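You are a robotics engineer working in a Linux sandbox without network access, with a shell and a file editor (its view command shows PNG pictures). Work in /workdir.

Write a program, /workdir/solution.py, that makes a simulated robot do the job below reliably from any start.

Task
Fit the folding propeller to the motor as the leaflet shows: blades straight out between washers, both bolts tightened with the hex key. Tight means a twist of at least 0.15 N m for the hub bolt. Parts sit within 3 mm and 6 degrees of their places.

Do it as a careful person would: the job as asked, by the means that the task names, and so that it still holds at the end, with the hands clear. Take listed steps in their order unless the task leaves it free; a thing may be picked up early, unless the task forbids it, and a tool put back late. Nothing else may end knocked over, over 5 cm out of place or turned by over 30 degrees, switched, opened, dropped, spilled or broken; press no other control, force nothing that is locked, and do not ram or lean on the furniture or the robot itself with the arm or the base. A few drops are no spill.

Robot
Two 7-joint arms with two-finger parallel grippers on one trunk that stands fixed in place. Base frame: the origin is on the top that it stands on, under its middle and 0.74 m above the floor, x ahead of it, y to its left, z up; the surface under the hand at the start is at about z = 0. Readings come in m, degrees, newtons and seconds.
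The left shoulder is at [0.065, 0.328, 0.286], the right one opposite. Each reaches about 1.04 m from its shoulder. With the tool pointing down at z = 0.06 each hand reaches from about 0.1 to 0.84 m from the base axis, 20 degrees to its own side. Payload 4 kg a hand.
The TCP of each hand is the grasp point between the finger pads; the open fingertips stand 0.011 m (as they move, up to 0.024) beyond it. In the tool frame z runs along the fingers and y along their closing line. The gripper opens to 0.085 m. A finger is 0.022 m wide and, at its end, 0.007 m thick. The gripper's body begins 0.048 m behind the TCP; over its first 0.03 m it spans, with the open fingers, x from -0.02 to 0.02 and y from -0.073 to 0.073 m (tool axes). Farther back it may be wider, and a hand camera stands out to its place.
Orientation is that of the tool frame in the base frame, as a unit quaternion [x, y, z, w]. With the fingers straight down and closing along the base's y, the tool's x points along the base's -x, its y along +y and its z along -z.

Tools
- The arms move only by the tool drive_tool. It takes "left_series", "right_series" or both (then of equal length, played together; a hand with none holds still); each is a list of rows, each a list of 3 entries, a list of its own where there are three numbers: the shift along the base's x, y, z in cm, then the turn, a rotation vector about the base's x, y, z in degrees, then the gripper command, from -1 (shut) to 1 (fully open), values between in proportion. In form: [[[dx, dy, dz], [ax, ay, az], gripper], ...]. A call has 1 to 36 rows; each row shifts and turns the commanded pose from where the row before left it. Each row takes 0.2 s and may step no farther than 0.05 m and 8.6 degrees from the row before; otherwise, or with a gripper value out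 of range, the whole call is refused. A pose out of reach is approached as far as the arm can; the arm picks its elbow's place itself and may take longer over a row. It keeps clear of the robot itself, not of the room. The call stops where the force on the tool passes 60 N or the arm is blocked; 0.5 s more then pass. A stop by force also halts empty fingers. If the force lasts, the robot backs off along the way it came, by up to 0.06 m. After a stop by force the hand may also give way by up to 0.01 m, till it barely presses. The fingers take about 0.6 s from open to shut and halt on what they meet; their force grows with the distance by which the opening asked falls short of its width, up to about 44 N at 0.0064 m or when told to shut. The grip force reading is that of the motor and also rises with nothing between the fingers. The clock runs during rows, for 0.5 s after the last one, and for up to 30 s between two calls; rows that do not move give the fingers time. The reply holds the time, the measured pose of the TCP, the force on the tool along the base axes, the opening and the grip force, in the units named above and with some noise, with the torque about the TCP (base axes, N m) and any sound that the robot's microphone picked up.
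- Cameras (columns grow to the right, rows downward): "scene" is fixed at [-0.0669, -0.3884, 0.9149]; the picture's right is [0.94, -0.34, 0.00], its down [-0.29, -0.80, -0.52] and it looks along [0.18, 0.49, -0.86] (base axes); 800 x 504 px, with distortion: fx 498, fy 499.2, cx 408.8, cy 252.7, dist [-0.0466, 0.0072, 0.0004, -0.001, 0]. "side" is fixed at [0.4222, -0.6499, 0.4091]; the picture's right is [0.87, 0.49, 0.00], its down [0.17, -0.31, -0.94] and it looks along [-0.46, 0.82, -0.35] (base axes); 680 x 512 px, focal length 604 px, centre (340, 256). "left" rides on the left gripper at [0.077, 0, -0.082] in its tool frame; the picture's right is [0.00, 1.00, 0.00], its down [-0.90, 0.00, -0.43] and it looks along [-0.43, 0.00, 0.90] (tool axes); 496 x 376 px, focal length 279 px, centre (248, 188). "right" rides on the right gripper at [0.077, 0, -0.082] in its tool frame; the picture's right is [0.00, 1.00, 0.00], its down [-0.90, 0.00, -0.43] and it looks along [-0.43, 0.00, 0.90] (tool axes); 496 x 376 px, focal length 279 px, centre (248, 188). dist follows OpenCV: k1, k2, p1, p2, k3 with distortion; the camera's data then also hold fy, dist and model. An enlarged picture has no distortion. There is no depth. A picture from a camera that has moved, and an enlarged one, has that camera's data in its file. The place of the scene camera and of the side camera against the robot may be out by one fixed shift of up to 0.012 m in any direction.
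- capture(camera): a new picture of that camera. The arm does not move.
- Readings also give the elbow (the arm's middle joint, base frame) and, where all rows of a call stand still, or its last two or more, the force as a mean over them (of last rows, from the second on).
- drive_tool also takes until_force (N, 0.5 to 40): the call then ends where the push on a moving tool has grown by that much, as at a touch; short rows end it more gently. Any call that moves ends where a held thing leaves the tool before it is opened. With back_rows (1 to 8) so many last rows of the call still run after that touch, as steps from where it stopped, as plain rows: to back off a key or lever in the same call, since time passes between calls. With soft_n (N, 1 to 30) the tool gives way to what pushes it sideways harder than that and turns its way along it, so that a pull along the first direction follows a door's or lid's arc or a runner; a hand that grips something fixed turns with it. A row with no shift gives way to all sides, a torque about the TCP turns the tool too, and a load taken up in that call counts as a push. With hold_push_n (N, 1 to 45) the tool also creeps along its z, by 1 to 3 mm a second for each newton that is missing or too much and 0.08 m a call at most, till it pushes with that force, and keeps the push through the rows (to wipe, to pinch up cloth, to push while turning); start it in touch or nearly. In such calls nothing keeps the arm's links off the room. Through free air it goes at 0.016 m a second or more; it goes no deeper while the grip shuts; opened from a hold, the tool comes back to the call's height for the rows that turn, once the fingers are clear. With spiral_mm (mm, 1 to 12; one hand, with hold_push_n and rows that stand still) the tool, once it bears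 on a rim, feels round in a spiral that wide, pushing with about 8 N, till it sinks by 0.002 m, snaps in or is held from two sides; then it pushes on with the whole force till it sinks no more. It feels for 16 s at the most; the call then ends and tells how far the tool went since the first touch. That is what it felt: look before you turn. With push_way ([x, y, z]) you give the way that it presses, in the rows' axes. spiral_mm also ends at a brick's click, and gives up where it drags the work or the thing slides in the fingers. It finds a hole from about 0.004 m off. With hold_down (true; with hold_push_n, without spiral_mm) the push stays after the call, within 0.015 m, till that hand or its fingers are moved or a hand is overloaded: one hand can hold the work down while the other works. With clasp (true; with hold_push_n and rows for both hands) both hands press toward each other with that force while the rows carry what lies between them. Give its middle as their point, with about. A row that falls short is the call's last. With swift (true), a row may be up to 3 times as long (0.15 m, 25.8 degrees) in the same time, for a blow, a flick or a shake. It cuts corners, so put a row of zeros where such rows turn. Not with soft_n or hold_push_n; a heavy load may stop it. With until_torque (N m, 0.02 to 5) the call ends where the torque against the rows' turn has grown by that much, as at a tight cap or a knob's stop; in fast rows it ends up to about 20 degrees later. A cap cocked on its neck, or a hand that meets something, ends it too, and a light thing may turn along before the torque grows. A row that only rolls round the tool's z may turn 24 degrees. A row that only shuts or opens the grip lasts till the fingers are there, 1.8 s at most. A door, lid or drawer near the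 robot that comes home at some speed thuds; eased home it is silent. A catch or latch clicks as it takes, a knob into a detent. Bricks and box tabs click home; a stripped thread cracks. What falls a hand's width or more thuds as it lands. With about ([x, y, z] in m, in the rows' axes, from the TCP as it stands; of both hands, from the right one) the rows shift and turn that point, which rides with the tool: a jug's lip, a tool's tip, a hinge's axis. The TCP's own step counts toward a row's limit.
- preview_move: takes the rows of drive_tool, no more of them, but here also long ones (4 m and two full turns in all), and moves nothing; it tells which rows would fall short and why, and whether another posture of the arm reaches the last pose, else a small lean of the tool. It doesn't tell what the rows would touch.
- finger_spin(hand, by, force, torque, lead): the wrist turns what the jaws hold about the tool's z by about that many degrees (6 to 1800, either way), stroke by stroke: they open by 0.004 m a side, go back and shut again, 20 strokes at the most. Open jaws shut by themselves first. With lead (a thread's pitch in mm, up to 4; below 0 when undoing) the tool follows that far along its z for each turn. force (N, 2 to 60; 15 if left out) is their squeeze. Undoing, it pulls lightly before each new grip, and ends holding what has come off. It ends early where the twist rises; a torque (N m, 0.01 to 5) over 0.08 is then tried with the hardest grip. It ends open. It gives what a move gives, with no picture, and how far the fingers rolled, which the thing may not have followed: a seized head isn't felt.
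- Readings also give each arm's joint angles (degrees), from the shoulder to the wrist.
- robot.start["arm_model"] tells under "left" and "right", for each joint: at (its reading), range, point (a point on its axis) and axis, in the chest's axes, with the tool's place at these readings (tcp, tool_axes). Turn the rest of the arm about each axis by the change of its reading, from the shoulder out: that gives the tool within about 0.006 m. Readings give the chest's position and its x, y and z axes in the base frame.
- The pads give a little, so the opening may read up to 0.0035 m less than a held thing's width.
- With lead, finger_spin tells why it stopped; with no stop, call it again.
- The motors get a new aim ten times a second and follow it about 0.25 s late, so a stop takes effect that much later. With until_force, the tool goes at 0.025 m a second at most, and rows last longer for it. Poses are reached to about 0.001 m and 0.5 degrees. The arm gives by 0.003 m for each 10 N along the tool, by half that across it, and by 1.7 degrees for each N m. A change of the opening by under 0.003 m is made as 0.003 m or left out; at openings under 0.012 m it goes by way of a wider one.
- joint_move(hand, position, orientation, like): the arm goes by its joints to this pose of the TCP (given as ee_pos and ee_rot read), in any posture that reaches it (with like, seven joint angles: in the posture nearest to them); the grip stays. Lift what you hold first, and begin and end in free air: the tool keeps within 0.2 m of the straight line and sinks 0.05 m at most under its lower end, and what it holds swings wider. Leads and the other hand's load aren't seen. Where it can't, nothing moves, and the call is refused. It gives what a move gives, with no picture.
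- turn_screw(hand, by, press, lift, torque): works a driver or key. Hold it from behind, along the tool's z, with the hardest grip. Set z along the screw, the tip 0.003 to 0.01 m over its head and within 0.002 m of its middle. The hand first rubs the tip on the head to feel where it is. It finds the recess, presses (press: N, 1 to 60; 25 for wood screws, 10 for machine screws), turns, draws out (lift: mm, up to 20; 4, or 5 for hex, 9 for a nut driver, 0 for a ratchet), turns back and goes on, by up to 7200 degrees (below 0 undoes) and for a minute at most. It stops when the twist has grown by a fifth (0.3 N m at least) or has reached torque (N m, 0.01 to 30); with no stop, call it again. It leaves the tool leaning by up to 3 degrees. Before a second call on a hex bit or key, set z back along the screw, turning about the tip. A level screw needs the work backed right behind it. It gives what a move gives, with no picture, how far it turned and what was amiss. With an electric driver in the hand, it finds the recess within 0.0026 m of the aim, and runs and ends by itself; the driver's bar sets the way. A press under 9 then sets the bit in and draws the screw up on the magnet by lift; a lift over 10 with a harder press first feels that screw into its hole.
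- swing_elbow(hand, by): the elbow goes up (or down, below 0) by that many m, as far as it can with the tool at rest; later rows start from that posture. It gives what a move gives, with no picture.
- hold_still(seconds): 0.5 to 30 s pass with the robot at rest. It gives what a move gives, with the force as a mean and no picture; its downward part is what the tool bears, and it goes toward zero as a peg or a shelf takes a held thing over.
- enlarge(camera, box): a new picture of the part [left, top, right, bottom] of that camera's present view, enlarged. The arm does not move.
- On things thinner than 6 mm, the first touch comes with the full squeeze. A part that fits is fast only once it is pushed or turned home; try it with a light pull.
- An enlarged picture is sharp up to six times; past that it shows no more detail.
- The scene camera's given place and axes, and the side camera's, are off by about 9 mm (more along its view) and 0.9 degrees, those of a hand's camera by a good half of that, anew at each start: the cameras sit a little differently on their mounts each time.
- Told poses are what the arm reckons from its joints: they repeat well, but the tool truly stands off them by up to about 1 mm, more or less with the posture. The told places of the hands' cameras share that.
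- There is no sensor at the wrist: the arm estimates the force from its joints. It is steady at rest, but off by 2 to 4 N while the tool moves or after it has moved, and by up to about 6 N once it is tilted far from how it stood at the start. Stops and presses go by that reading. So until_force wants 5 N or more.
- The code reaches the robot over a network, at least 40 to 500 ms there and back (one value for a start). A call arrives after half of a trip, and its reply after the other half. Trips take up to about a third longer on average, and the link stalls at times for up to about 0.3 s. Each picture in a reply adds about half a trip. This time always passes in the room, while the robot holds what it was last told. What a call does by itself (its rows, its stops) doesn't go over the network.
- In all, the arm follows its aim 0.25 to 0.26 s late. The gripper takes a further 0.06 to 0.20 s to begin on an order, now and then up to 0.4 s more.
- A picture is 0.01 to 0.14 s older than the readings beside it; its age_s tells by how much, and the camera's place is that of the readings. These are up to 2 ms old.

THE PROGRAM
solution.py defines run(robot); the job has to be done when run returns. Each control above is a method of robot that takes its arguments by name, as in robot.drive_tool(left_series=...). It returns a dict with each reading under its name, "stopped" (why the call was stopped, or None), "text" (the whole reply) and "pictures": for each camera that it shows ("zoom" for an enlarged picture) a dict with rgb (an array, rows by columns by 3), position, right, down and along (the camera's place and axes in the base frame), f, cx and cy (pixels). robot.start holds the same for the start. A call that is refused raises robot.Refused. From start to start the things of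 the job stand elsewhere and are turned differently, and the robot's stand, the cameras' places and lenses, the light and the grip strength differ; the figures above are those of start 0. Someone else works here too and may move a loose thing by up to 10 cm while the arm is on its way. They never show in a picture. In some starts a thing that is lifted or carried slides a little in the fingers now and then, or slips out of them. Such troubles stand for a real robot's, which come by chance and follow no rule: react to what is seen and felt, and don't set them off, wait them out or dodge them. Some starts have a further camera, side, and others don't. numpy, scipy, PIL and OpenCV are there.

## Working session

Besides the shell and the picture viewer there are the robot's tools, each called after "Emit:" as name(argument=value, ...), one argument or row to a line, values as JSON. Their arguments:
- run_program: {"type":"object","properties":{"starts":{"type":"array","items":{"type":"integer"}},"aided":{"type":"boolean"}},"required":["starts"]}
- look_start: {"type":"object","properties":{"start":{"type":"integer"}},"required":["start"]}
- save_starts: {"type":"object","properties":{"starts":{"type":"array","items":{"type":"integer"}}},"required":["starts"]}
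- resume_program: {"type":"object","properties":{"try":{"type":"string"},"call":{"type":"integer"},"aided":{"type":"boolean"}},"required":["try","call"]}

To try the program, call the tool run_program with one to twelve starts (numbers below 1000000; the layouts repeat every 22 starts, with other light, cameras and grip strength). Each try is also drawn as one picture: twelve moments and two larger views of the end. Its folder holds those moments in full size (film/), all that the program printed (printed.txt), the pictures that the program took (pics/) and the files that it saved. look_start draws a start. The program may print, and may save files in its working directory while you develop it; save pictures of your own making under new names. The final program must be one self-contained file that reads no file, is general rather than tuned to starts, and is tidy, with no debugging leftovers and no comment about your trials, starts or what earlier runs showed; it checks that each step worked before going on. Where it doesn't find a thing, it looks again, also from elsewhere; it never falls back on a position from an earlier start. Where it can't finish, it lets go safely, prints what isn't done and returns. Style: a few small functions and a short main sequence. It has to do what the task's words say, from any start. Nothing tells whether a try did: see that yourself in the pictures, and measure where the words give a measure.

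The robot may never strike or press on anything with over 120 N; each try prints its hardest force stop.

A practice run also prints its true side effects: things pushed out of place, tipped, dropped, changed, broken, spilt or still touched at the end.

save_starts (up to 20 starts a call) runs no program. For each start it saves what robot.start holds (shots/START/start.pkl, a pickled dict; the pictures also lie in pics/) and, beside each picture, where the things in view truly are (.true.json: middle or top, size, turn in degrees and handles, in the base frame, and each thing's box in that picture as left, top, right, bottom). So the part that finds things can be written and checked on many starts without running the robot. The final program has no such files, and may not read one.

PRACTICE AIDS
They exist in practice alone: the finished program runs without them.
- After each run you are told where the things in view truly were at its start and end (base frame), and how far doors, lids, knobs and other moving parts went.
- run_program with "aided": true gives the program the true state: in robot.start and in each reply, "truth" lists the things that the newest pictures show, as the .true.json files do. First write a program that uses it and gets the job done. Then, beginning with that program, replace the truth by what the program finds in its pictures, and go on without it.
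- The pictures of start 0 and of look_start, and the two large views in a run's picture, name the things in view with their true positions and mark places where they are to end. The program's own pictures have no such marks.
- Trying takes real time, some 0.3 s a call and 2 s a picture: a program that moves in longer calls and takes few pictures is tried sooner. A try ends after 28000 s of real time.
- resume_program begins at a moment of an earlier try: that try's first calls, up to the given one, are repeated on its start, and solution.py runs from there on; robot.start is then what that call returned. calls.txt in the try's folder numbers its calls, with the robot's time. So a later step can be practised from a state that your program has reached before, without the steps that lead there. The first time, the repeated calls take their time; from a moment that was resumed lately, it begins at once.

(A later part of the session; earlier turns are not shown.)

Emit:
run_program(
  starts=[20,21,154,155,156,157,158,159,160,161],
)

```text
start 20: the program ran to its end; ended at 1219 s after 636 calls; force stops 0; side effects: none; picture: runs/080_start20/film.png
truly, at the start (base frame, m): propeller blade middle [0.214, -0.547, 0.007], turned 168.0 degrees; nylon washer middle [0.245, 0.075, 0.016], turned 90.0 degrees; nylon washer middle [0.198, 0.075, 0.016], turned 90.0 degrees; propeller blade middle [0.242, -0.754, 0.007], turned -120.0 degrees; nylon washer middle [0.245, 0.125, 0.016], turned 90.0 degrees; nylon washer middle [0.198, 0.125, 0.016], turned 90.0 degrees; clamp plate middle [0.242, -0.42, 0.004], turned -53.0 degrees; hub bolt middle [0.155, 0.075, 0.015], turned 90.0 degrees; hub bolt middle [0.155, 0.125, 0.015], turned 90.0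 degrees
truly, at the end (base frame, m): propeller blade middle [0.145, -0.387, 0.061], turned -90.0 degrees; nylon washer middle [0.145, -0.223, 0.053], turned -59.0 degrees; nylon washer middle [0.145, -0.277, 0.053], turned 120.0 degrees; propeller blade middle [0.145, -0.113, 0.061], turned 90.0 degrees; nylon washer middle [0.145, -0.223, 0.065], turned -120.0 degrees; nylon washer middle [0.145, -0.277, 0.065], turned 120.0 degrees; clamp plate middle [0.145, -0.25, 0.07], turned 90.0 degrees; hub bolt middle [0.145, -0.223, 0.072], turned -67.0 degrees; hub bolt middle [0.145, -0.277, 0.072], turned 90.0 degrees

start 21: the program ran to its end; ended at 2485 s after 1022 calls; force stops 1, the hardest at 63 N; side effects: none; picture: runs/080_start21/film.png
truly, at the start (base frame, m): propeller blade middle [0.136, -0.533, 0.007], turned 160.0 degrees; nylon washer middle [0.245, 0.075, 0.016], turned 90.0 degrees; nylon washer middle [0.198, 0.075, 0.016], turned 90.0 degrees; propeller blade middle [0.086, -0.687, 0.007], turned 178.0 degrees; nylon washer middle [0.245, 0.125, 0.016], turned 90.0 degrees; nylon washer middle [0.198, 0.125, 0.016], turned 90.0 degrees; clamp plate middle [0.288, -0.21, 0.004], turned -119.0 degrees; hub bolt middle [0.155, 0.075, 0.015], turned 90.0 degrees; hub bolt middle [0.143, 0.12, 0.012], turned -45.0 degrees
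truly, at the end (base frame, m): propeller blade middle [0.145, -0.386, 0.061], turned -90.0 degrees; nylon washer middle [0.145, -0.223, 0.053], turned -58.0 degrees; nylon washer middle [0.145, -0.277, 0.053], turned 119.0 degrees; propeller blade middle [0.146, -0.114, 0.061], turned 90.0 degrees; nylon washer middle [0.145, -0.223, 0.066], turned -121.0 degrees; nylon washer middle [0.144, -0.277, 0.066], turned 137.0 degrees; clamp plate middle [0.145, -0.25, 0.071], turned -90.0 degrees; hub bolt middle [0.145, -0.223, 0.078], turned 116.0 degrees; hub bolt middle [0.145, -0.277, 0.078], turned 59.0 degrees
Trying again: the bolt has moved.
Trying again: the right arm finds no free way.
Trying again: the right arm finds no free way.
Trying again: the right arm finds no free way.
Trying again: the right arm finds no free way.
Stopped: a hex key is nowhere to be seen. Not done: put the key in its tube, tighten a bolt, tighten a bolt.

start 154: the program ran to its end; ended at 1312 s after 620 calls; force stops 0; side effects: none; picture: runs/080_start154/film.png
truly, at the start (base frame, m): propeller blade middle [0.197, 0.548, 0.007], turned 4.0 degrees; nylon washer middle [0.055, -0.075, 0.016], turned -90.0 degrees; nylon washer middle [0.102, -0.075, 0.016], turned -90.0 degrees; propeller blade middle [0.192, 0.681, 0.007], turned 6.0 degrees; nylon washer middle [0.055, -0.125, 0.016], turned -90.0 degrees; nylon washer middle [0.102, -0.125, 0.016], turned -90.0 degrees; clamp plate middle [0.098, -0.218, 0.004], turned -146.0 degrees; hub bolt middle [0.145, -0.075, 0.015], turned -90.0 degrees; hub bolt middle [0.171, -0.114, 0.012], turned -83.0 degrees; t-handle hex key middle [0.205, -0.1, 0.066], turned -90.0 degrees; leaflet middle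 [0.467, 0.18, 0.133], turned -84.0 degrees; washer carton middle [0.545, 0.755, 0.035], turned -86.0 degrees; tape measure middle [0.52, -0.27, 0.033], turned -107.0 degrees
truly, at the end (base frame, m): propeller blade middle [0.155, 0.387, 0.061], turned 90.0 degrees; nylon washer middle [0.155, 0.223, 0.053], turned -105.0 degrees; nylon washer middle [0.155, 0.277, 0.053], turned -58.0 degrees; propeller blade middle [0.154, 0.114, 0.061], turned -90.0 degrees; nylon washer middle [0.155, 0.223, 0.065], turned 102.0 degrees; nylon washer middle [0.156, 0.277, 0.065], turned 117.0 degrees; clamp plate middle [0.155, 0.25, 0.07], turned 90.0 degrees; hub bolt middle [0.155, 0.223, 0.072], turned -3.0 degrees; hub bolt middle [0.155, 0.277, 0.072], turned -37.0 degrees

start 155: the program ran to its end; ended at 1458 s after 668 calls; force stops 0; side effects: none; picture: runs/080_start155/film.png
truly, at the start (base frame, m): propeller blade middle [0.184, -0.017, 0.007], turned 163.0 degrees; nylon washer middle [0.245, 0.575, 0.016], turned 90.0 degrees; nylon washer middle [0.198, 0.575, 0.016], turned 90.0 degrees; propeller blade middle [0.203, -0.157, 0.007], turned -12.0 degrees; nylon washer middle [0.245, 0.625, 0.016], turned 90.0 degrees; nylon washer middle [0.198, 0.625, 0.016], turned 90.0 degrees; clamp plate middle [0.262, 0.17, 0.004], turned -158.0 degrees; hub bolt middle [0.137, 0.566, 0.012], turned 32.0 degrees; hub bolt middle [0.158, 0.605, 0.012], turned -40.0 degrees; t-handle hex key middle [0.095, 0.6, 0.066], turned 90.0 degrees
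truly, at the end (base frame, m): propeller blade middle [0.145, 0.387, 0.061], turned 90.0 degrees; nylon washer middle [0.145, 0.223, 0.053], turned -57.0 degrees; nylon washer middle [0.145, 0.277, 0.053], turned 51.0 degrees; propeller blade middle [0.144, 0.114, 0.061], turned -90.0 degrees; nylon washer middle [0.145, 0.222, 0.065], turned 50.0 degrees; nylon washer middle [0.145, 0.276, 0.065], turned 108.0 degrees; clamp plate middle [0.145, 0.25, 0.07], turned -90.0 degrees; hub bolt middle [0.145, 0.223, 0.072], turned -140.0 degrees; hub bolt middle [0.145, 0.277, 0.072], turned -48.0 degrees

start 156: the program ran to its end; ended at 1902 s after 797 calls; force stops 0; side effects: none; picture: runs/080_start156/film.png
truly, at the start (base frame, m): propeller blade middle [0.226, 0.511, 0.007], turned -34.0 degrees; nylon washer middle [0.055, -0.075, 0.016], turned -90.0 degrees; nylon washer middle [0.122, -0.071, 0.012], turned -87.0 degrees; propeller blade middle [0.135, 0.707, 0.007], turned 24.0 degrees; nylon washer middle [0.055, -0.125, 0.016], turned -90.0 degrees; nylon washer middle [0.102, -0.125, 0.016], turned -90.0 degrees; clamp plate middle [0.032, 0.178, 0.004], turned 147.0 degrees; hub bolt middle [0.168, -0.077, 0.012], turned 68.0 degrees; hub bolt middle [0.145, -0.125, 0.015], turned -90.0 degrees; leaflet middle [0.39, 0.186, 0.133], turned -94.0 degrees; t-handle hex key middle [0.205, -0.1, 0.066], turned -90.0 degrees; tape measure middle [0.52, -0.27, 0.033], turned -107.0 degrees
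truly, at the end (base frame, m): propeller blade middle [0.154, 0.387, 0.061], turned 90.0 degrees; nylon washer middle [0.155, 0.277, 0.053], turned -60.0 degrees; nylon washer middle [0.154, 0.277, 0.066], turned 1.0 degrees; propeller blade middle [0.155, 0.114, 0.061], turned -90.0 degrees; nylon washer middle [0.155, 0.223, 0.053], turned 132.0 degrees; nylon washer middle [0.126, 0.013, 0.001], turned -15.0 degrees; clamp plate middle [0.032, 0.178, 0.004], turned 147.0 degrees; hub bolt middle [0.169, -0.077, 0.011], turned -20.0 degrees; hub bolt middle [0.145, -0.125, 0.015], turned -90.0 degrees
Trying again: the washer has moved.
Stopped: it does not work to fit a washer. Not done: fit a washer, fit a clamp plate, fit a bolt, fit a bolt, tighten a bolt, tighten a bolt.

start 157: the program crashed; ended at 752 s after 347 calls; force stops 0; side effects: fp bolt1 is still touched; picture: runs/080_start157/film.png
truly, at the start (base frame, m): propeller blade middle [0.262, 0.03, 0.007], turned -13.0 degrees; nylon washer middle [0.055, -0.575, 0.016], turned -90.0 degrees; nylon washer middle [0.102, -0.575, 0.016], turned -90.0 degrees; propeller blade middle [0.245, 0.218, 0.007], turned 47.0 degrees; nylon washer middle [0.055, -0.625, 0.016], turned -90.0 degrees; nylon washer middle [0.102, -0.625, 0.016], turned -90.0 degrees; clamp plate middle [0.056, -0.119, 0.004], turned -58.0 degrees; hub bolt middle [0.145, -0.575, 0.015], turned -90.0 degrees; hub bolt middle [0.164, -0.625, 0.012], turned -15.0 degrees; t-handle hex key middle [0.205, -0.6, 0.066], turned -90.0 degrees; leaflet middle [0.431, -0.37, 0.133], turned -78.0 degrees; washer carton middle [0.545, 0.255, 0.035], turned -86.0 degrees
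truly, at the end (base frame, m): propeller blade middle [0.155, -0.387, 0.061], turned -90.0 degrees; nylon washer middle [0.155, -0.223, 0.053], turned 56.0 degrees; nylon washer middle [0.156, -0.277, 0.053], turned 71.0 degrees; propeller blade middle [0.155, -0.114, 0.061], turned 90.0 degrees; nylon washer middle [0.155, -0.223, 0.066], turned 71.0 degrees; nylon washer middle [0.155, -0.277, 0.066], turned 30.0 degrees; clamp plate middle [0.155, -0.25, 0.071], turned 91.0 degrees; hub bolt middle [0.155, -0.223, 0.078], turned 60.0 degrees; hub bolt middle [0.165, -0.625, 0.071], turned -12.0 degrees; t-handle hex key middle [0.205, -0.6, 0.066], turned -90.0 degrees; leaflet middle [0.431, -0.37, 0.133], turned -78.0 degrees; tape measure middle [0.52, -0.77, 0.033], turned -107.0 degrees
Traceback (most recent call last):
  File "solution.py", line 1755, in carry
    set_down(room, move.second)
    ~~~~~~~~^^^^^^^^^^^^^^^^^^^
  File "solution.py", line 1724, in set_down
    travel(room, arm, stop.posture)
    ~~~~~~^^^^^^^^^^^^^^^^^^^^^^^^^
  File "solution.py", line 1238, in travel
    raise Trouble(f"the {arm.side} arm finds no free way")
<run_path>.Trouble: the right arm finds no free way

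During handling of the above exception, another exception occurred:

Traceback (most recent call last):
  File "solution.py", line 2095, in run
    work(room)
    ~~~~^^^^^^
  File "solution.py", line 2053, in work
    steps[0].work(room, steps[0])
    ~~~~~~~~~~~~~^^^^^^^^^^^^^^^^
  File "solution.py", line 1842, in fit_part
    carry(room, thing, move)
    ~~~~~^^^^^^^^^^^^^^^^^^^
  File "solution.py", line 1759, in carry
    set_down(room, back)
    ~~~~~~~~^^^^^^^^^^^^
  File "solution.py", line 1728, in set_down
    goal = lower_onto(room, arm, goal)
  File "solution.py", line 1712, in lower_onto
    clear = line_up(room, arm, base, seat)
  File "solution.py", line 1687, in line_up
    clear = max(marks[:, 2].max() - goal[2, 3], 0) + 4
                ~~~~~~~~~~~~~~~^^
ValueError: zero-size array to reduction operation maximum which has no identity

start 158: the program ran to its end; ended at 1189 s after 638 calls; force stops 0; side effects: none; picture: runs/080_start158/film.png
truly, at the start (base frame, m): propeller blade middle [0.238, 0.077, 0.007], turned 0.0 degrees; nylon washer middle [0.055, -0.575, 0.016], turned -90.0 degrees; nylon washer middle [0.103, -0.575, 0.016], turned -88.0 degrees; propeller blade middle [0.177, 0.234, 0.007], turned 1.0 degrees; nylon washer middle [0.055, -0.625, 0.016], turned -90.0 degrees; nylon washer middle [0.102, -0.625, 0.016], turned -90.0 degrees; clamp plate middle [0.065, -0.225, 0.004], turned 126.0 degrees; hub bolt middle [0.145, -0.575, 0.015], turned -90.0 degrees; hub bolt middle [0.145, -0.625, 0.015], turned -90.0 degrees; t-handle hex key middle [0.205, -0.6, 0.066], turned -90.0 degrees; leaflet middle [0.364, -0.221, 0.133], turned -78.0 degrees
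truly, at the end (base frame, m): propeller blade middle [0.155, -0.386, 0.061], turned -90.0 degrees; nylon washer middle [0.155, -0.223, 0.053], turned 61.0 degrees; nylon washer middle [0.155, -0.277, 0.053], turned 45.0 degrees; propeller blade middle [0.155, -0.114, 0.061], turned 90.0 degrees; nylon washer middle [0.156, -0.223, 0.065], turned 78.0 degrees; nylon washer middle [0.156, -0.277, 0.065], turned 30.0 degrees; clamp plate middle [0.155, -0.25, 0.07], turned 90.0 degrees; hub bolt middle [0.155, -0.223, 0.072], turned 7.0 degrees; hub bolt middle [0.155, -0.277, 0.072], turned -9.0 degrees; t-handle hex key middle [0.205, -0.601, 0.066], turned -90.0 degrees

start 159: the program ran to its end; ended at 1686 s after 789 calls; force stops 0; side effects: none; picture: runs/080_start159/film.png
truly, at the start (base frame, m): propeller blade middle [0.174, 0.548, 0.007], turned -1.0 degrees; nylon washer middle [0.055, -0.075, 0.016], turned -90.0 degrees; nylon washer middle [0.102, -0.075, 0.016], turned -90.0 degrees; propeller blade middle [0.173, 0.7, 0.007], turned 158.0 degrees; nylon washer middle [0.055, -0.125, 0.016], turned -90.0 degrees; nylon washer middle [0.102, -0.125, 0.016], turned -90.0 degrees; clamp plate middle [0.025, 0.141, 0.004], turned 59.0 degrees; hub bolt middle [0.145, -0.075, 0.015], turned -90.0 degrees; hub bolt middle [0.149, -0.106, 0.011], turned 100.0 degrees; washer carton middle [0.545, 0.755, 0.035], turned -86.0 degrees; t-handle hex key middle [0.205, -0.1, 0.066], turned -90.0 degrees; leaflet middle [0.315, 0.222, 0.133], turned -90.0 degrees; tape measure middle [0.52, -0.27, 0.033], turned -107.0 degrees
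truly, at the end (base frame, m): propeller blade middle [0.156, 0.386, 0.061], turned 89.0 degrees; nylon washer middle [0.154, 0.223, 0.053], turned -105.0 degrees; nylon washer middle [0.155, 0.277, 0.053], turned -73.0 degrees; propeller blade middle [0.155, 0.114, 0.061], turned -90.0 degrees; nylon washer middle [0.154, 0.223, 0.065], turned 102.0 degrees; nylon washer middle [0.155, 0.277, 0.065], turned 117.0 degrees; clamp plate middle [0.155, 0.25, 0.07], turned -90.0 degrees; hub bolt middle [0.155, 0.223, 0.072], turned 24.0 degrees; hub bolt middle [0.155, 0.277, 0.072], turned 40.0 degrees

start 160: the program ran to its end; ended at 1482 s after 584 calls; force stops 0; side effects: none; picture: runs/080_start160/film.png
truly, at the start (base frame, m): propeller blade middle [0.26, 0.471, 0.007], turned -8.0 degrees; nylon washer middle [0.055, -0.075, 0.016], turned -90.0 degrees; nylon washer middle [0.102, -0.075, 0.016], turned -90.0 degrees; propeller blade middle [0.155, 0.616, 0.007], turned -31.0 degrees; nylon washer middle [0.055, -0.125, 0.016], turned -90.0 degrees; nylon washer middle [0.102, -0.125, 0.016], turned -90.0 degrees; clamp plate middle [0.061, 0.11, 0.004], turned -128.0 degrees; hub bolt middle [0.145, -0.075, 0.015], turned -90.0 degrees; hub bolt middle [0.145, -0.125, 0.015], turned -90.0 degrees; leaflet middle [0.39, 0.14, 0.133], turned -83.0 degrees; t-handle hex key middle [0.205, -0.1, 0.066], turned -90.0 degrees; washer carton middle [0.545, 0.755, 0.035], turned -86.0 degrees; tape measure middle [0.52, -0.27, 0.033], turned -107.0 degrees
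truly, at the end (base frame, m): propeller blade middle [0.156, 0.113, 0.061], turned -89.0 degrees; nylon washer middle [0.154, 0.276, 0.053], turned -45.0 degrees; nylon washer middle [0.155, 0.224, 0.053], turned -106.0 degrees; propeller blade middle [0.155, 0.386, 0.061], turned 90.0 degrees; nylon washer middle [0.155, 0.277, 0.065], turned 116.0 degrees; nylon washer middle [0.154, 0.223, 0.065], turned 101.0 degrees; clamp plate middle [0.155, 0.25, 0.07], turned 90.0 degrees; hub bolt middle [0.155, 0.223, 0.072], turned -1.0 degrees; hub bolt middle [0.155, 0.277, 0.072], turned 15.0 degrees

start 161: the program ran to its end; ended at 1327 s after 654 calls; force stops 0; side effects: none; picture: runs/080_start161/film.png
truly, at the start (base frame, m): propeller blade middle [0.176, -0.504, 0.007], turned -148.0 degrees; nylon washer middle [0.245, 0.075, 0.016], turned 90.0 degrees; nylon washer middle [0.198, 0.075, 0.016], turned 90.0 degrees; propeller blade middle [0.097, -0.687, 0.007], turned -177.0 degrees; nylon washer middle [0.245, 0.125, 0.016], turned 90.0 degrees; nylon washer middle [0.198, 0.125, 0.016], turned 90.0 degrees; clamp plate middle [0.063, -0.21, 0.004], turned -107.0 degrees; hub bolt middle [0.155, 0.075, 0.015], turned 90.0 degrees; hub bolt middle [0.139, 0.126, 0.012], turned 37.0 degrees; t-handle hex key middle [0.095, 0.1, 0.066], turned 90.0 degrees
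truly, at the end (base frame, m): propeller blade middle [0.145, -0.386, 0.061], turned -90.0 degrees; nylon washer middle [0.144, -0.223, 0.053], turned -57.0 degrees; nylon washer middle [0.145, -0.277, 0.053], turned 120.0 degrees; propeller blade middle [0.145, -0.113, 0.061], turned 90.0 degrees; nylon washer middle [0.145, -0.223, 0.065], turned -120.0 degrees; nylon washer middle [0.144, -0.277, 0.065], turned 138.0 degrees; clamp plate middle [0.145, -0.25, 0.07], turned -90.0 degrees; hub bolt middle [0.145, -0.223, 0.072], turned -137.0 degrees; hub bolt middle [0.145, -0.277, 0.072], turned 74.0 degrees
```

View /workdir/runs/080_start21/film.png

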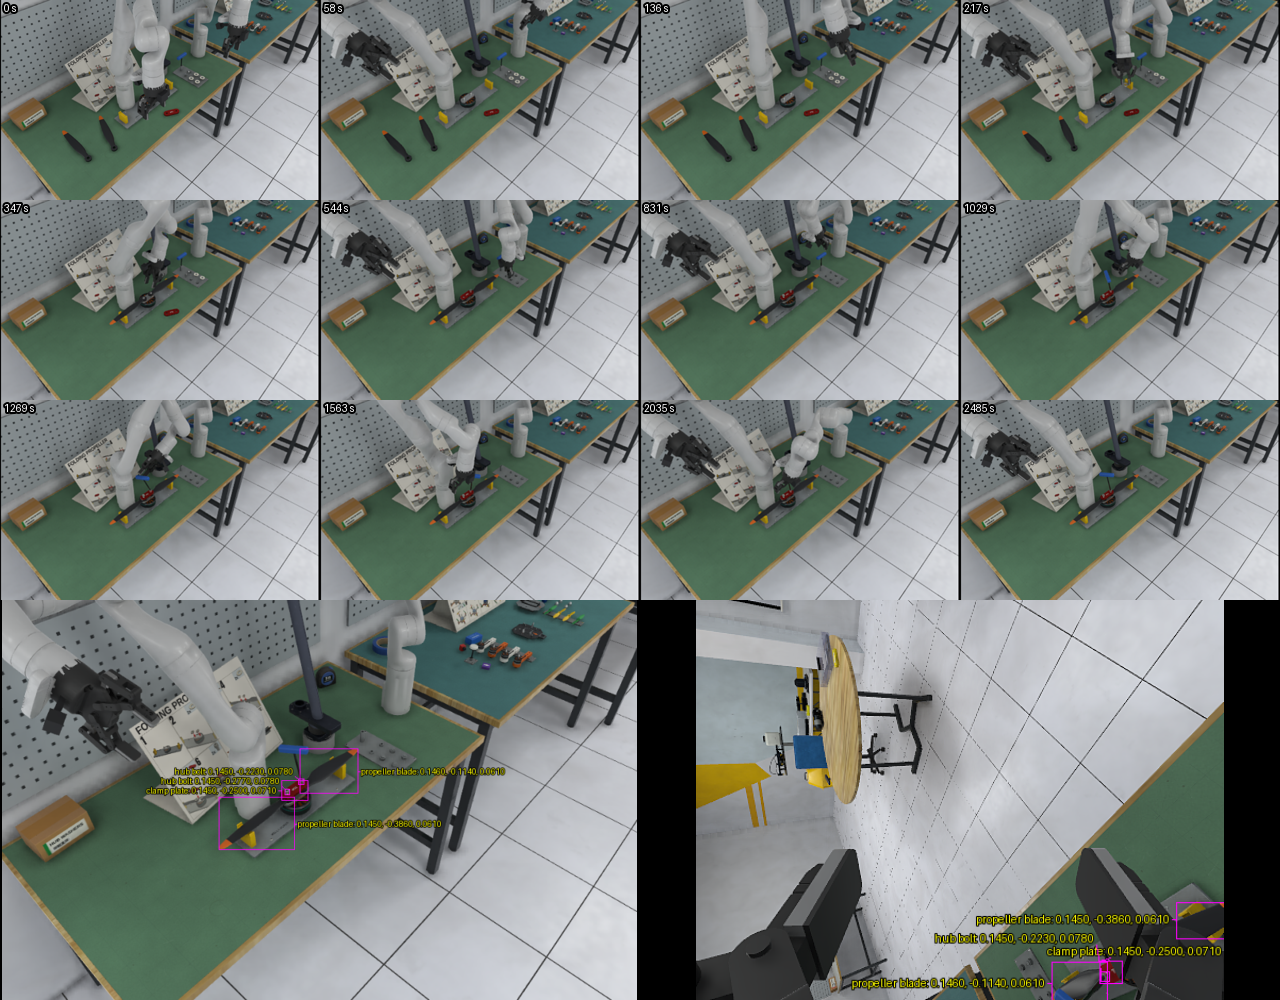

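View /workdir/runs/080_start156/film.png

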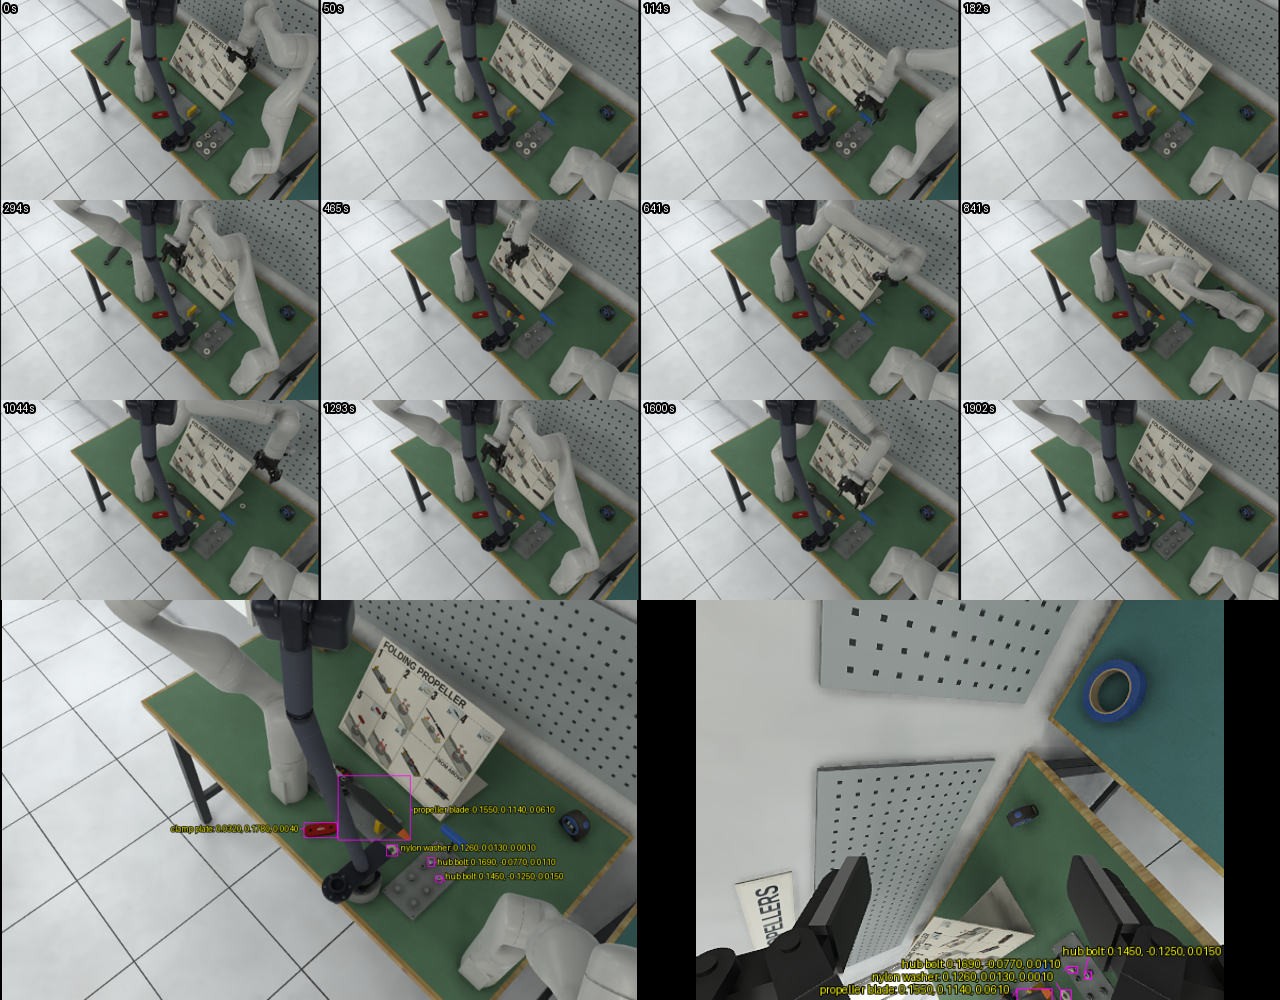

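View /workdir/runs/080_start157/film.png

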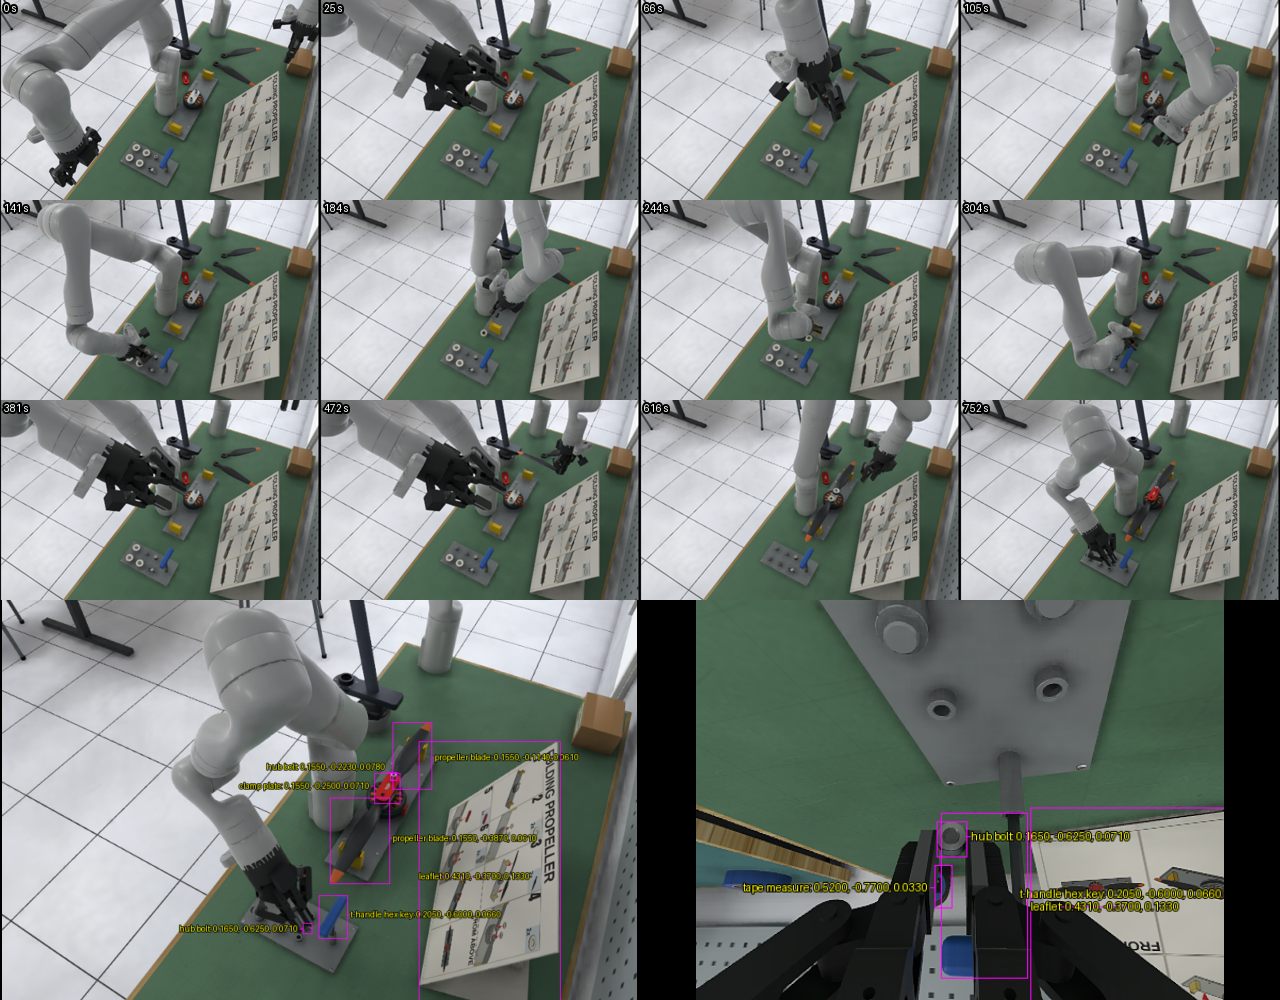

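```bash
cd /workdir; sed -n 1720,2100p dev/sol.py
```

```text
def set_down(room, stop):
    arm, part = stop.arm, stop.arm.part
    travel(room, arm, stop.posture)
    height, goal = arm.tool[2, 3], stop.pose
    try:
        with suppress(Lost):        # it may have dropped into its seat
            goal = lower_onto(room, arm, goal)
            for T in way_on(part.shape, goal, stop.grasp)[0]:
                arm.move(T)
        part.pose, arm.part = at(z=-stop.grasp.drop) @ goal, None
        arm.jaws(stop.grasp.opening)
        for T in way_on(part.shape, goal, stop.grasp)[1]:
            arm.move(T)
    finally:
        arm.rise_to(height)
    if not part.face_up:
        raise Lost(part)        # it has to be looked at from all sides
    look_again(room, arm, part)


def let_go(arm):
    """If there is something between the shut fingers, lowers it till it rests, wherever that is, and opens."""
    if arm.grip == -1 and arm.gap > 1.5:
        arm.part, height = None, arm.tool[2, 3]
        arm.move(at(z=-height) @ arm.tool, stride=20, until_force=7)
        arm.jaws(arm.gap + 12)
        arm.rise_to(height)


def carry(room, thing, move):
    """Takes a part from one stop to another. If it can't be set down there, it goes back."""
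    back = pick(room, thing, move.first)
    try:
        set_down(room, move.second)
    except Trouble:
        if back.arm.part:
            room.misses += [move.first, move.second]
            set_down(room, back)
        raise


def drag(room, thing):
    """Presses the shut fingertips on a part that can't be grasped where it is, and draws it into the open."""
    arm, posture, tool, shift = plan_drag(room, thing)
    outside = at(*shift[:2], 6) @ tool
    arm.jaws(0)
    travel(room, arm, posture)
    arm.move(outside)
    if not arm.move(at(z=6) @ tool, stride=5, until_force=12):
        feel_down(arm, 18)
        arm.move(at(z=-1.5) @ arm.tool)
        arm.move(at(*shift) @ arm.aim, stride=5, until_force=20)
    arm.move(outside)
    arm.rise_to(tool[2, 3] + RISE)
    thing.pose = at(*shift) @ thing.pose
    raise Lost(thing)


def straighten(room, blade, goal):
    """Turns a blade that is on its post, but off its rest, back onto it. That undoes any tightening."""
    arm, posture, (_, first, *swing, above) = plan_swing(room, blade, goal)
    arm.jaws(60)
    travel(room, arm, posture)
    if not arm.move(first, stride=5, until_force=7):
        arm.jaws(50, 45, 40, 0)
        for T in swing:
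            arm.move(T, stride=5, until_force=15)
        arm.jaws(60)
    arm.rise_to(above[2, 3])
    for bolt in room.every(BOLT):
        bolt.firm = bolt.tight = False
    blade.pose = goal
    look_down_on(room, blade)


def next_places(room, thing, goal):
    """Where a part may go next: to its goal, or to where it is stood up, turned over or looked at first."""
    if thing.is_fallen() and thing.shape is KEY:
        return [goal @ at(yaw=yaw) for yaw in range(0, 180, 30)]
    if thing.is_fallen():
        sleeves = [room.the(TRAY).pose @ T for T in SLEEVES]
        return [T for T in sleeves if all(distance(T, bolt.pose) > 5 for bolt in room.every(BOLT))]
    if thing.face_up:
        return [goal]
    return [T if thing.face_up is None else on_end(thing.shape, T) for T in resting_places(room, thing)]


def check_seat(room, thing, step, slack=2.5):
    """Marks a part as fitted if it was last seen in the step's seat, to within the slack. Tells whether it was."""
    goal, mark = room.the(step.base).pose @ step.seat, at()
    turn = min(norm(step_between(goal, thing.pose @ at(yaw=spin))[3:]) for spin in thing.shape.spins)
    askew = {BLADE: min(1.2 + room.setbacks / 3, 2.5), PLATE: 3, KEY: 20}.get(thing.shape, 10)
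    if thing.shape is KEY:      # it may lean in its tube, and its handle shows best
        mark, slack = at(z=KEY_LONG - 9), 9
    if distance(goal @ mark, thing.pose @ mark) < slack and turn < askew:
        thing.step = step.number
    return thing.step == step.number


def is_in_the_way(room, thing):
    """Whether a part lies on the motor's stand."""
    x, y, _ = put(inv(room.the(RIG).pose) @ thing.pose, thing.shape.points).T
    return ((abs(x) < 200) & (abs(y) < 52)).any()


def fit_part(room, step):
    """Moves a loose part to its seat, or a step toward it. One that has fallen on the motor comes first."""
    goal = room.the(step.base).pose @ step.seat
    loose = sorted((thing for thing in room.every(step.shape) if not thing.step),
                   key=lambda thing: distance(thing.pose, goal) + 30 * slant(thing.pose))
    loose = [thing for thing in loose if is_in_the_way(room, thing) and room.setbacks < 8] or loose
    if check_seat(room, loose[0], step):
        return
    for blade in (thing for thing in loose if thing.shape is BLADE and (abs(thing.pose - goal)[:3, 3] < (5, 5, 12)).all()):
        straighten(room, blade, goal)
        check_seat(room, blade, step, FROM_AFAR)
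        return
    for thing in loose:
        stubborn = room.misses_at(thing) > 3 and DICE.random() < 0.5
        if not stubborn and not room.is_under_blade(thing) and (move := plan_move(room, thing, next_places(room, thing, goal))):
            carry(room, thing, move)
            check_seat(room, thing, step)
            return
    if step.shape in LYING and not loose[-1].is_fallen():
        raise Trouble(f"neither arm can bring a {step.shape.name} to its place")
    drag(room, loose[-1])


# ---------------------------------------------------------------- key work

HEAD_HIGH = BOLT_LONG - SHANK
SOCKET = 4.8        # depth of the hexagon in a bolt's head
PLAY = 8.0          # how far the key turns from the middle of the hexagon before it drives
TWIST = 0.45        # N m; three times what is asked, since the arm reads a twist only roughly

Sweep = namedtuple("Sweep", "merit angle pose posture")     # pose: the key's at the start of a stroke


def widest_sweep(space, bolt, stop):
    """The widest clockwise stroke that the hand can make with the key on a bolt's head, or None."""
    keys = [at(*bolt.pose[:3, 3]) @ at(z=BOLT_LONG - SOCKET - 4, yaw=-yaw) for yaw in ROUND]
    tools = [T @ inv(stop.grasp.in_hand) for T in keys]
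    free = [bool(postures_for(space, [T], stop.grasp.width)) for T in tools]
    for angle in (180, 120, 60):
        sweeps = []
        for first in range(len(ROUND)):
            run = np.arange(first, first + angle // 15 + 2) % len(ROUND)
            poses = [at(z=RISE / 2) @ tools[first]] + [tools[i] for i in (*run[::2], run[-1])]
            for merit, posture in postures_for(space, poses, stop.grasp.width) if all(free[i] for i in run) else ():
                if merit > -7 - space.room.setbacks:
                    sweeps.append(Sweep(merit - effort(posture, stop.posture) - 900 / angle, angle, keys[first], posture))
        if sweeps:
            return finest(sweeps)
    return None


def plan_key(room, bolts):
    """A stop at which to take the key, and the sweep for each of the bolts (None where there is none)."""
    key, plans = room.the(KEY), []
    for arm, grip in product(room.arms, grasps(KEY, key.pose, key.pose)):
        space = Space(room, arm, without=key)
        if stop := finest(stops_at(space, KEY, key.pose, grip)):
            sweeps = [widest_sweep(space, bolt, stop) for bolt in bolts]
            if any(sweeps):
                plans.append((stop.merit + sum(sweep.merit if sweep else -100 for sweep in sweeps), stop, sweeps))
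    if not plans:
        raise Trouble("neither arm can work the key")
    return finest(plans)[1:]


def turn_key(arm, axis, *marks, **options):
    """Takes the key through marks of yaw and height about an upright axis. Tells whether it was stopped."""
    now = inv(axis) @ arm.aim @ arm.in_hand
    z, yaw, tools = now[2, 3], marks[0][0] + (heading(now[:, 0]) - marks[0][0] + 160) % 360 - 160, [arm.aim]
    for next_yaw, next_z in marks:
        count = int(max(abs(next_yaw - yaw) / 8, abs(next_z - z) / 4)) + 1
        tools += [axis @ at(0, 0, *mark) @ inv(arm.in_hand) for mark in np.linspace((z, yaw), (next_z, next_yaw), count + 1)[1:]]
        yaw, z = next_yaw, next_z
    return bool(arm.drive([step_between(a, b) for a, b in zip(tools, tools[1:])], **options))


def touch(arm, place, start, depth):
    """Lowers the key's tip at a place, from the height start, till it touches. Gives the height that it comes to."""
    arm.bring(place @ at(z=start))
    feel_down(arm, depth)
    return arm.held[2, 3]


def bears_twist(arm, axis, idle):
    """Turns on by small steps, and tells whether the bolt comes to hold against the whole twist."""
    yaw, z = heading((inv(axis) @ arm.held)[:, 0]), arm.held[2, 3]
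    for turned in range(3, 25, 3):
        turn_key(arm, axis, (yaw - turned, z))
        twist = abs(arm.moment[2] - idle)
        if twist > TWIST:
            break
    turn_key(arm, axis, (yaw + PLAY / 2, z))
    return twist > TWIST


def find_head(room, arm, bolt, sweep):
    """Finds a bolt by eye and by touch. Gives its axis, and the heights of the plate and of its head."""
    plate = room.the(PLATE)
    seat, floor = seat_on(plate, sweep.pose), plate.pose[2, 3] + PLATE_THICK
    travel(room, arm, sweep.posture)
    line_up(room, arm, plate, at(z=14) @ seat)
    axis, above = plate.pose @ seat, floor + 20
    inward, axis[2, 3] = (plate.pose - axis)[:2, 3] / POST, 0
    short = floor - touch(arm, at(*20 * inward) @ axis, above, 28)
    sight = (arm.held - arm.tool @ arm.mount)[:3, 3]        # the tip was seen along this line, and is now felt on it
    arm.in_hand = inv(arm.tool) @ at(*sight * short / sight[2]) @ arm.held
    arm.rise_to(arm.tool[2, 3] + 20)
    top = touch(arm, at(*4.5 * inward) @ axis, above, 15)
    arm.rise_to(arm.tool[2, 3] + above - top)
    arm.bring(axis @ at(7, 0, above))
    guess = axis @ at(z=max(top, floor + HEAD_HIGH))
    head = match(arm.zoom(guess[:3, 3], 18), HEAD, [guess], 7, (2, 2, 0.05, 0.01, 0.01, 0.01), arm.part.solids())
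    if head.quality < 0.6:
        raise Lost(bolt)
    return at(*(head.pose - axis)[:2, 3]) @ axis, floor, top


def tighten(arm, bolt, angle, axis, floor, top):
    """Drives one bolt home stroke by stroke, and notes whether it has come to be firm and tight.

    The bolt's axis is known better than the key's tip, so each time the tip finds the socket its place in the hand is set right.
    """
    lowest, misses, in_hand = floor + HEAD_HIGH - SOCKET, 0, arm.in_hand
    for _ in range(80):
        arm.in_hand = in_hand @ at(*PECKS[misses])
        z, idle = touch(arm, axis, top + 2, SOCKET + 5), arm.moment[2]
        if not max(lowest, top - SOCKET) - 2 < z < top + 1.5 or misses == 16:
            return      # the key is beside the head, or has slid in the fingers
        if top - z > 0.6:
            inside, off_axis = top - z > 3, (inv(axis) @ arm.held)[:2, 3]
            if turn_key(arm, axis, (-angle - PLAY, z + 0.3 if inside else z - 2.2), until_torque=TWIST):
                bolt.firm = bears_twist(arm, axis, idle)
                bolt.tight = bolt.firm and arm.held[2, 3] < lowest + 1.5
                return
            if not inside:
                feel_down(arm, 4)
                z = arm.held[2, 3]
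            turn_key(arm, axis, (-angle, z + 0.3), (-angle, top + 3), (0, top + 3))
            if top - z > 3:
                top, in_hand, misses = z + SOCKET - angle / 360 * PITCH, arm.in_hand @ at(*-off_axis / 2), -1
        else:
            arm.bring(axis @ at(z=top + 3))
        misses += 1


def key_round(room, step):
    """Takes the key and tightens those of the loose bolts that it can. It goes back then, or once it has slid in the fingers."""
    key, loose = room.the(KEY), [bolt for bolt in room.every(BOLT) if not bolt.tight]
    stop, sweeps = plan_key(room, loose)
    arm, home = stop.arm, pick(room, key, stop)
    try:
        for bolt, sweep in zip(loose, sweeps):
            for _ in range(3 if sweep else 0):
                if bolt.tight or abs((inv(stop.grasp.in_hand) @ arm.in_hand)[2, 3]) > 3:
                    break
                try:
                    axis, floor, top = find_head(room, arm, bolt, sweep)
                    bolt.tight = bolt.firm and abs(top - floor - HEAD_HIGH) < 0.8
                    if not bolt.tight and top > floor + HEAD_HIGH - 2:
                        tighten(arm, bolt, sweep.angle, axis, floor, top)
                finally:
                    arm.rise_to((at(z=RISE / 2) @ sweep.pose @ inv(stop.grasp.in_hand))[2, 3])
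    finally:
        if arm.part:
            set_down(room, home)
            check_seat(room, key, step)


# ---------------------------------------------------------------- main

Step = namedtuple("Step", "words work number shape base seat")
PLATE_STEP, KEY_STEP = 7, 10        # the key follows the nine parts


def stack():
    """The leaflet's parts in their order: each with the thing that it goes on, and its seat there."""
    z = BAR_TOP
    for shape, thick in ((WASHER, WASHER_THICK), (BLADE, ROOT_THICK), (WASHER, WASHER_THICK)):
        yield from ((shape, RIG, at(yaw=yaw) @ at(POST, 0, z)) for yaw in (0, 180))
        z += thick
    yield PLATE, RIG, at(z=z)
    yield from ((BOLT, PLATE, hole) for hole in HOLES)


def fittings():
    return [Step(f"fit a {part[0].name}", fit_part, number, *part) for number, part in enumerate(stack(), 1)]


def open_steps(room):
    """What is still to do, in its order."""
    key = (KEY_STEP, KEY, TRAY, room.key_seat)
    steps = [step for step in [*fittings(), Step("put the key in its tube", fit_part, *key)]
             if all(thing.step != step.number for thing in room.things)]
    return steps + [Step("tighten a bolt", key_round, *key)] * (2 - sum(bolt.tight for bolt in room.every(BOLT)))


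def find_again(room, thing):
    if thing.shape is LEAFLET:      # till it is seen, the arms keep clear of where it was
        views = [masked(room, arm.snap()) for arm in islice(outlooks(room), 4)]
        thing.pose = next(iter(find_leaflet(room, views)), thing.pose)
    else:
        room.things.remove(thing)
        search(room, thing.shape, thing.middle())


def inspect(room):
    """Looks whether the fitted plate, washers and blades are still in their seats, as far as they lie open."""
    for step in fittings()[PLATE_STEP - 1::-1]:
        for part in [thing for thing in room.things if thing.step == step.number and room.lies_open(thing)]:
            try:
                part.step = None
                look_down_on(room, part)
                check_seat(room, part, step, FROM_AFAR)
            except Lost:
                find_again(room, part)


def work(room):
    """Takes step after step and tries again what fails. It looks the work over after a mishap, before the key and at the end."""
    fewest = np.inf
    while steps := open_steps(room):
        room.setbacks, fewest = room.setbacks + 1 if len(steps) >= fewest else 0, min(fewest, len(steps))
        if room.setbacks > 24:
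            raise Trouble(f"it does not work to {steps[0].words}")
        lost = []
        try:
            steps[0].work(room, steps[0])
        except Lost as trouble:
            lost.append(trouble.thing)
        except Trouble as trouble:
            print(f"Trying again: {trouble}.")
            lost += room.every(LEAFLET) if isinstance(trouble, Bump) else []       # the one tall thing that is loose
        lost += [arm.part for arm in room.arms if arm.part]
        for arm in room.arms:
            let_go(arm)
        for thing in lost:
            find_again(room, thing)
        if lost or steps[0].number == KEY_STEP - 1 or not open_steps(room):
            inspect(room)


def get_ready(room):
    for arm in room.arms:
        arm.rise_to(400)
    for arm in room.arms:
        arm.calibrate()
    survey(room)
    survey_tray(room)
    key = room.the(KEY)
    key.step, room.key_seat = KEY_STEP, at(z=TRAY_TOP, yaw=heading((inv(room.the(TRAY).pose) @ key.pose)[:, 0]))


def clear_away(room):
    """Puts down whatever is still in a hand, and parks the arms."""
    for arm in room.arms:
        let_go(arm)
    for arm in room.arms:
        try:
            if arm.busy:
                travel(room, arm, PARKED)
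        except Trouble:
            arm.rise_to(300)


def run(robot):
    room = Room(robot)
    try:
        get_ready(room)
        work(room)
    except Trouble as trouble:
        print(f"Stopped: {trouble}. Not done: {', '.join(step.words for step in open_steps(room))}.")
    clear_away(room)
```

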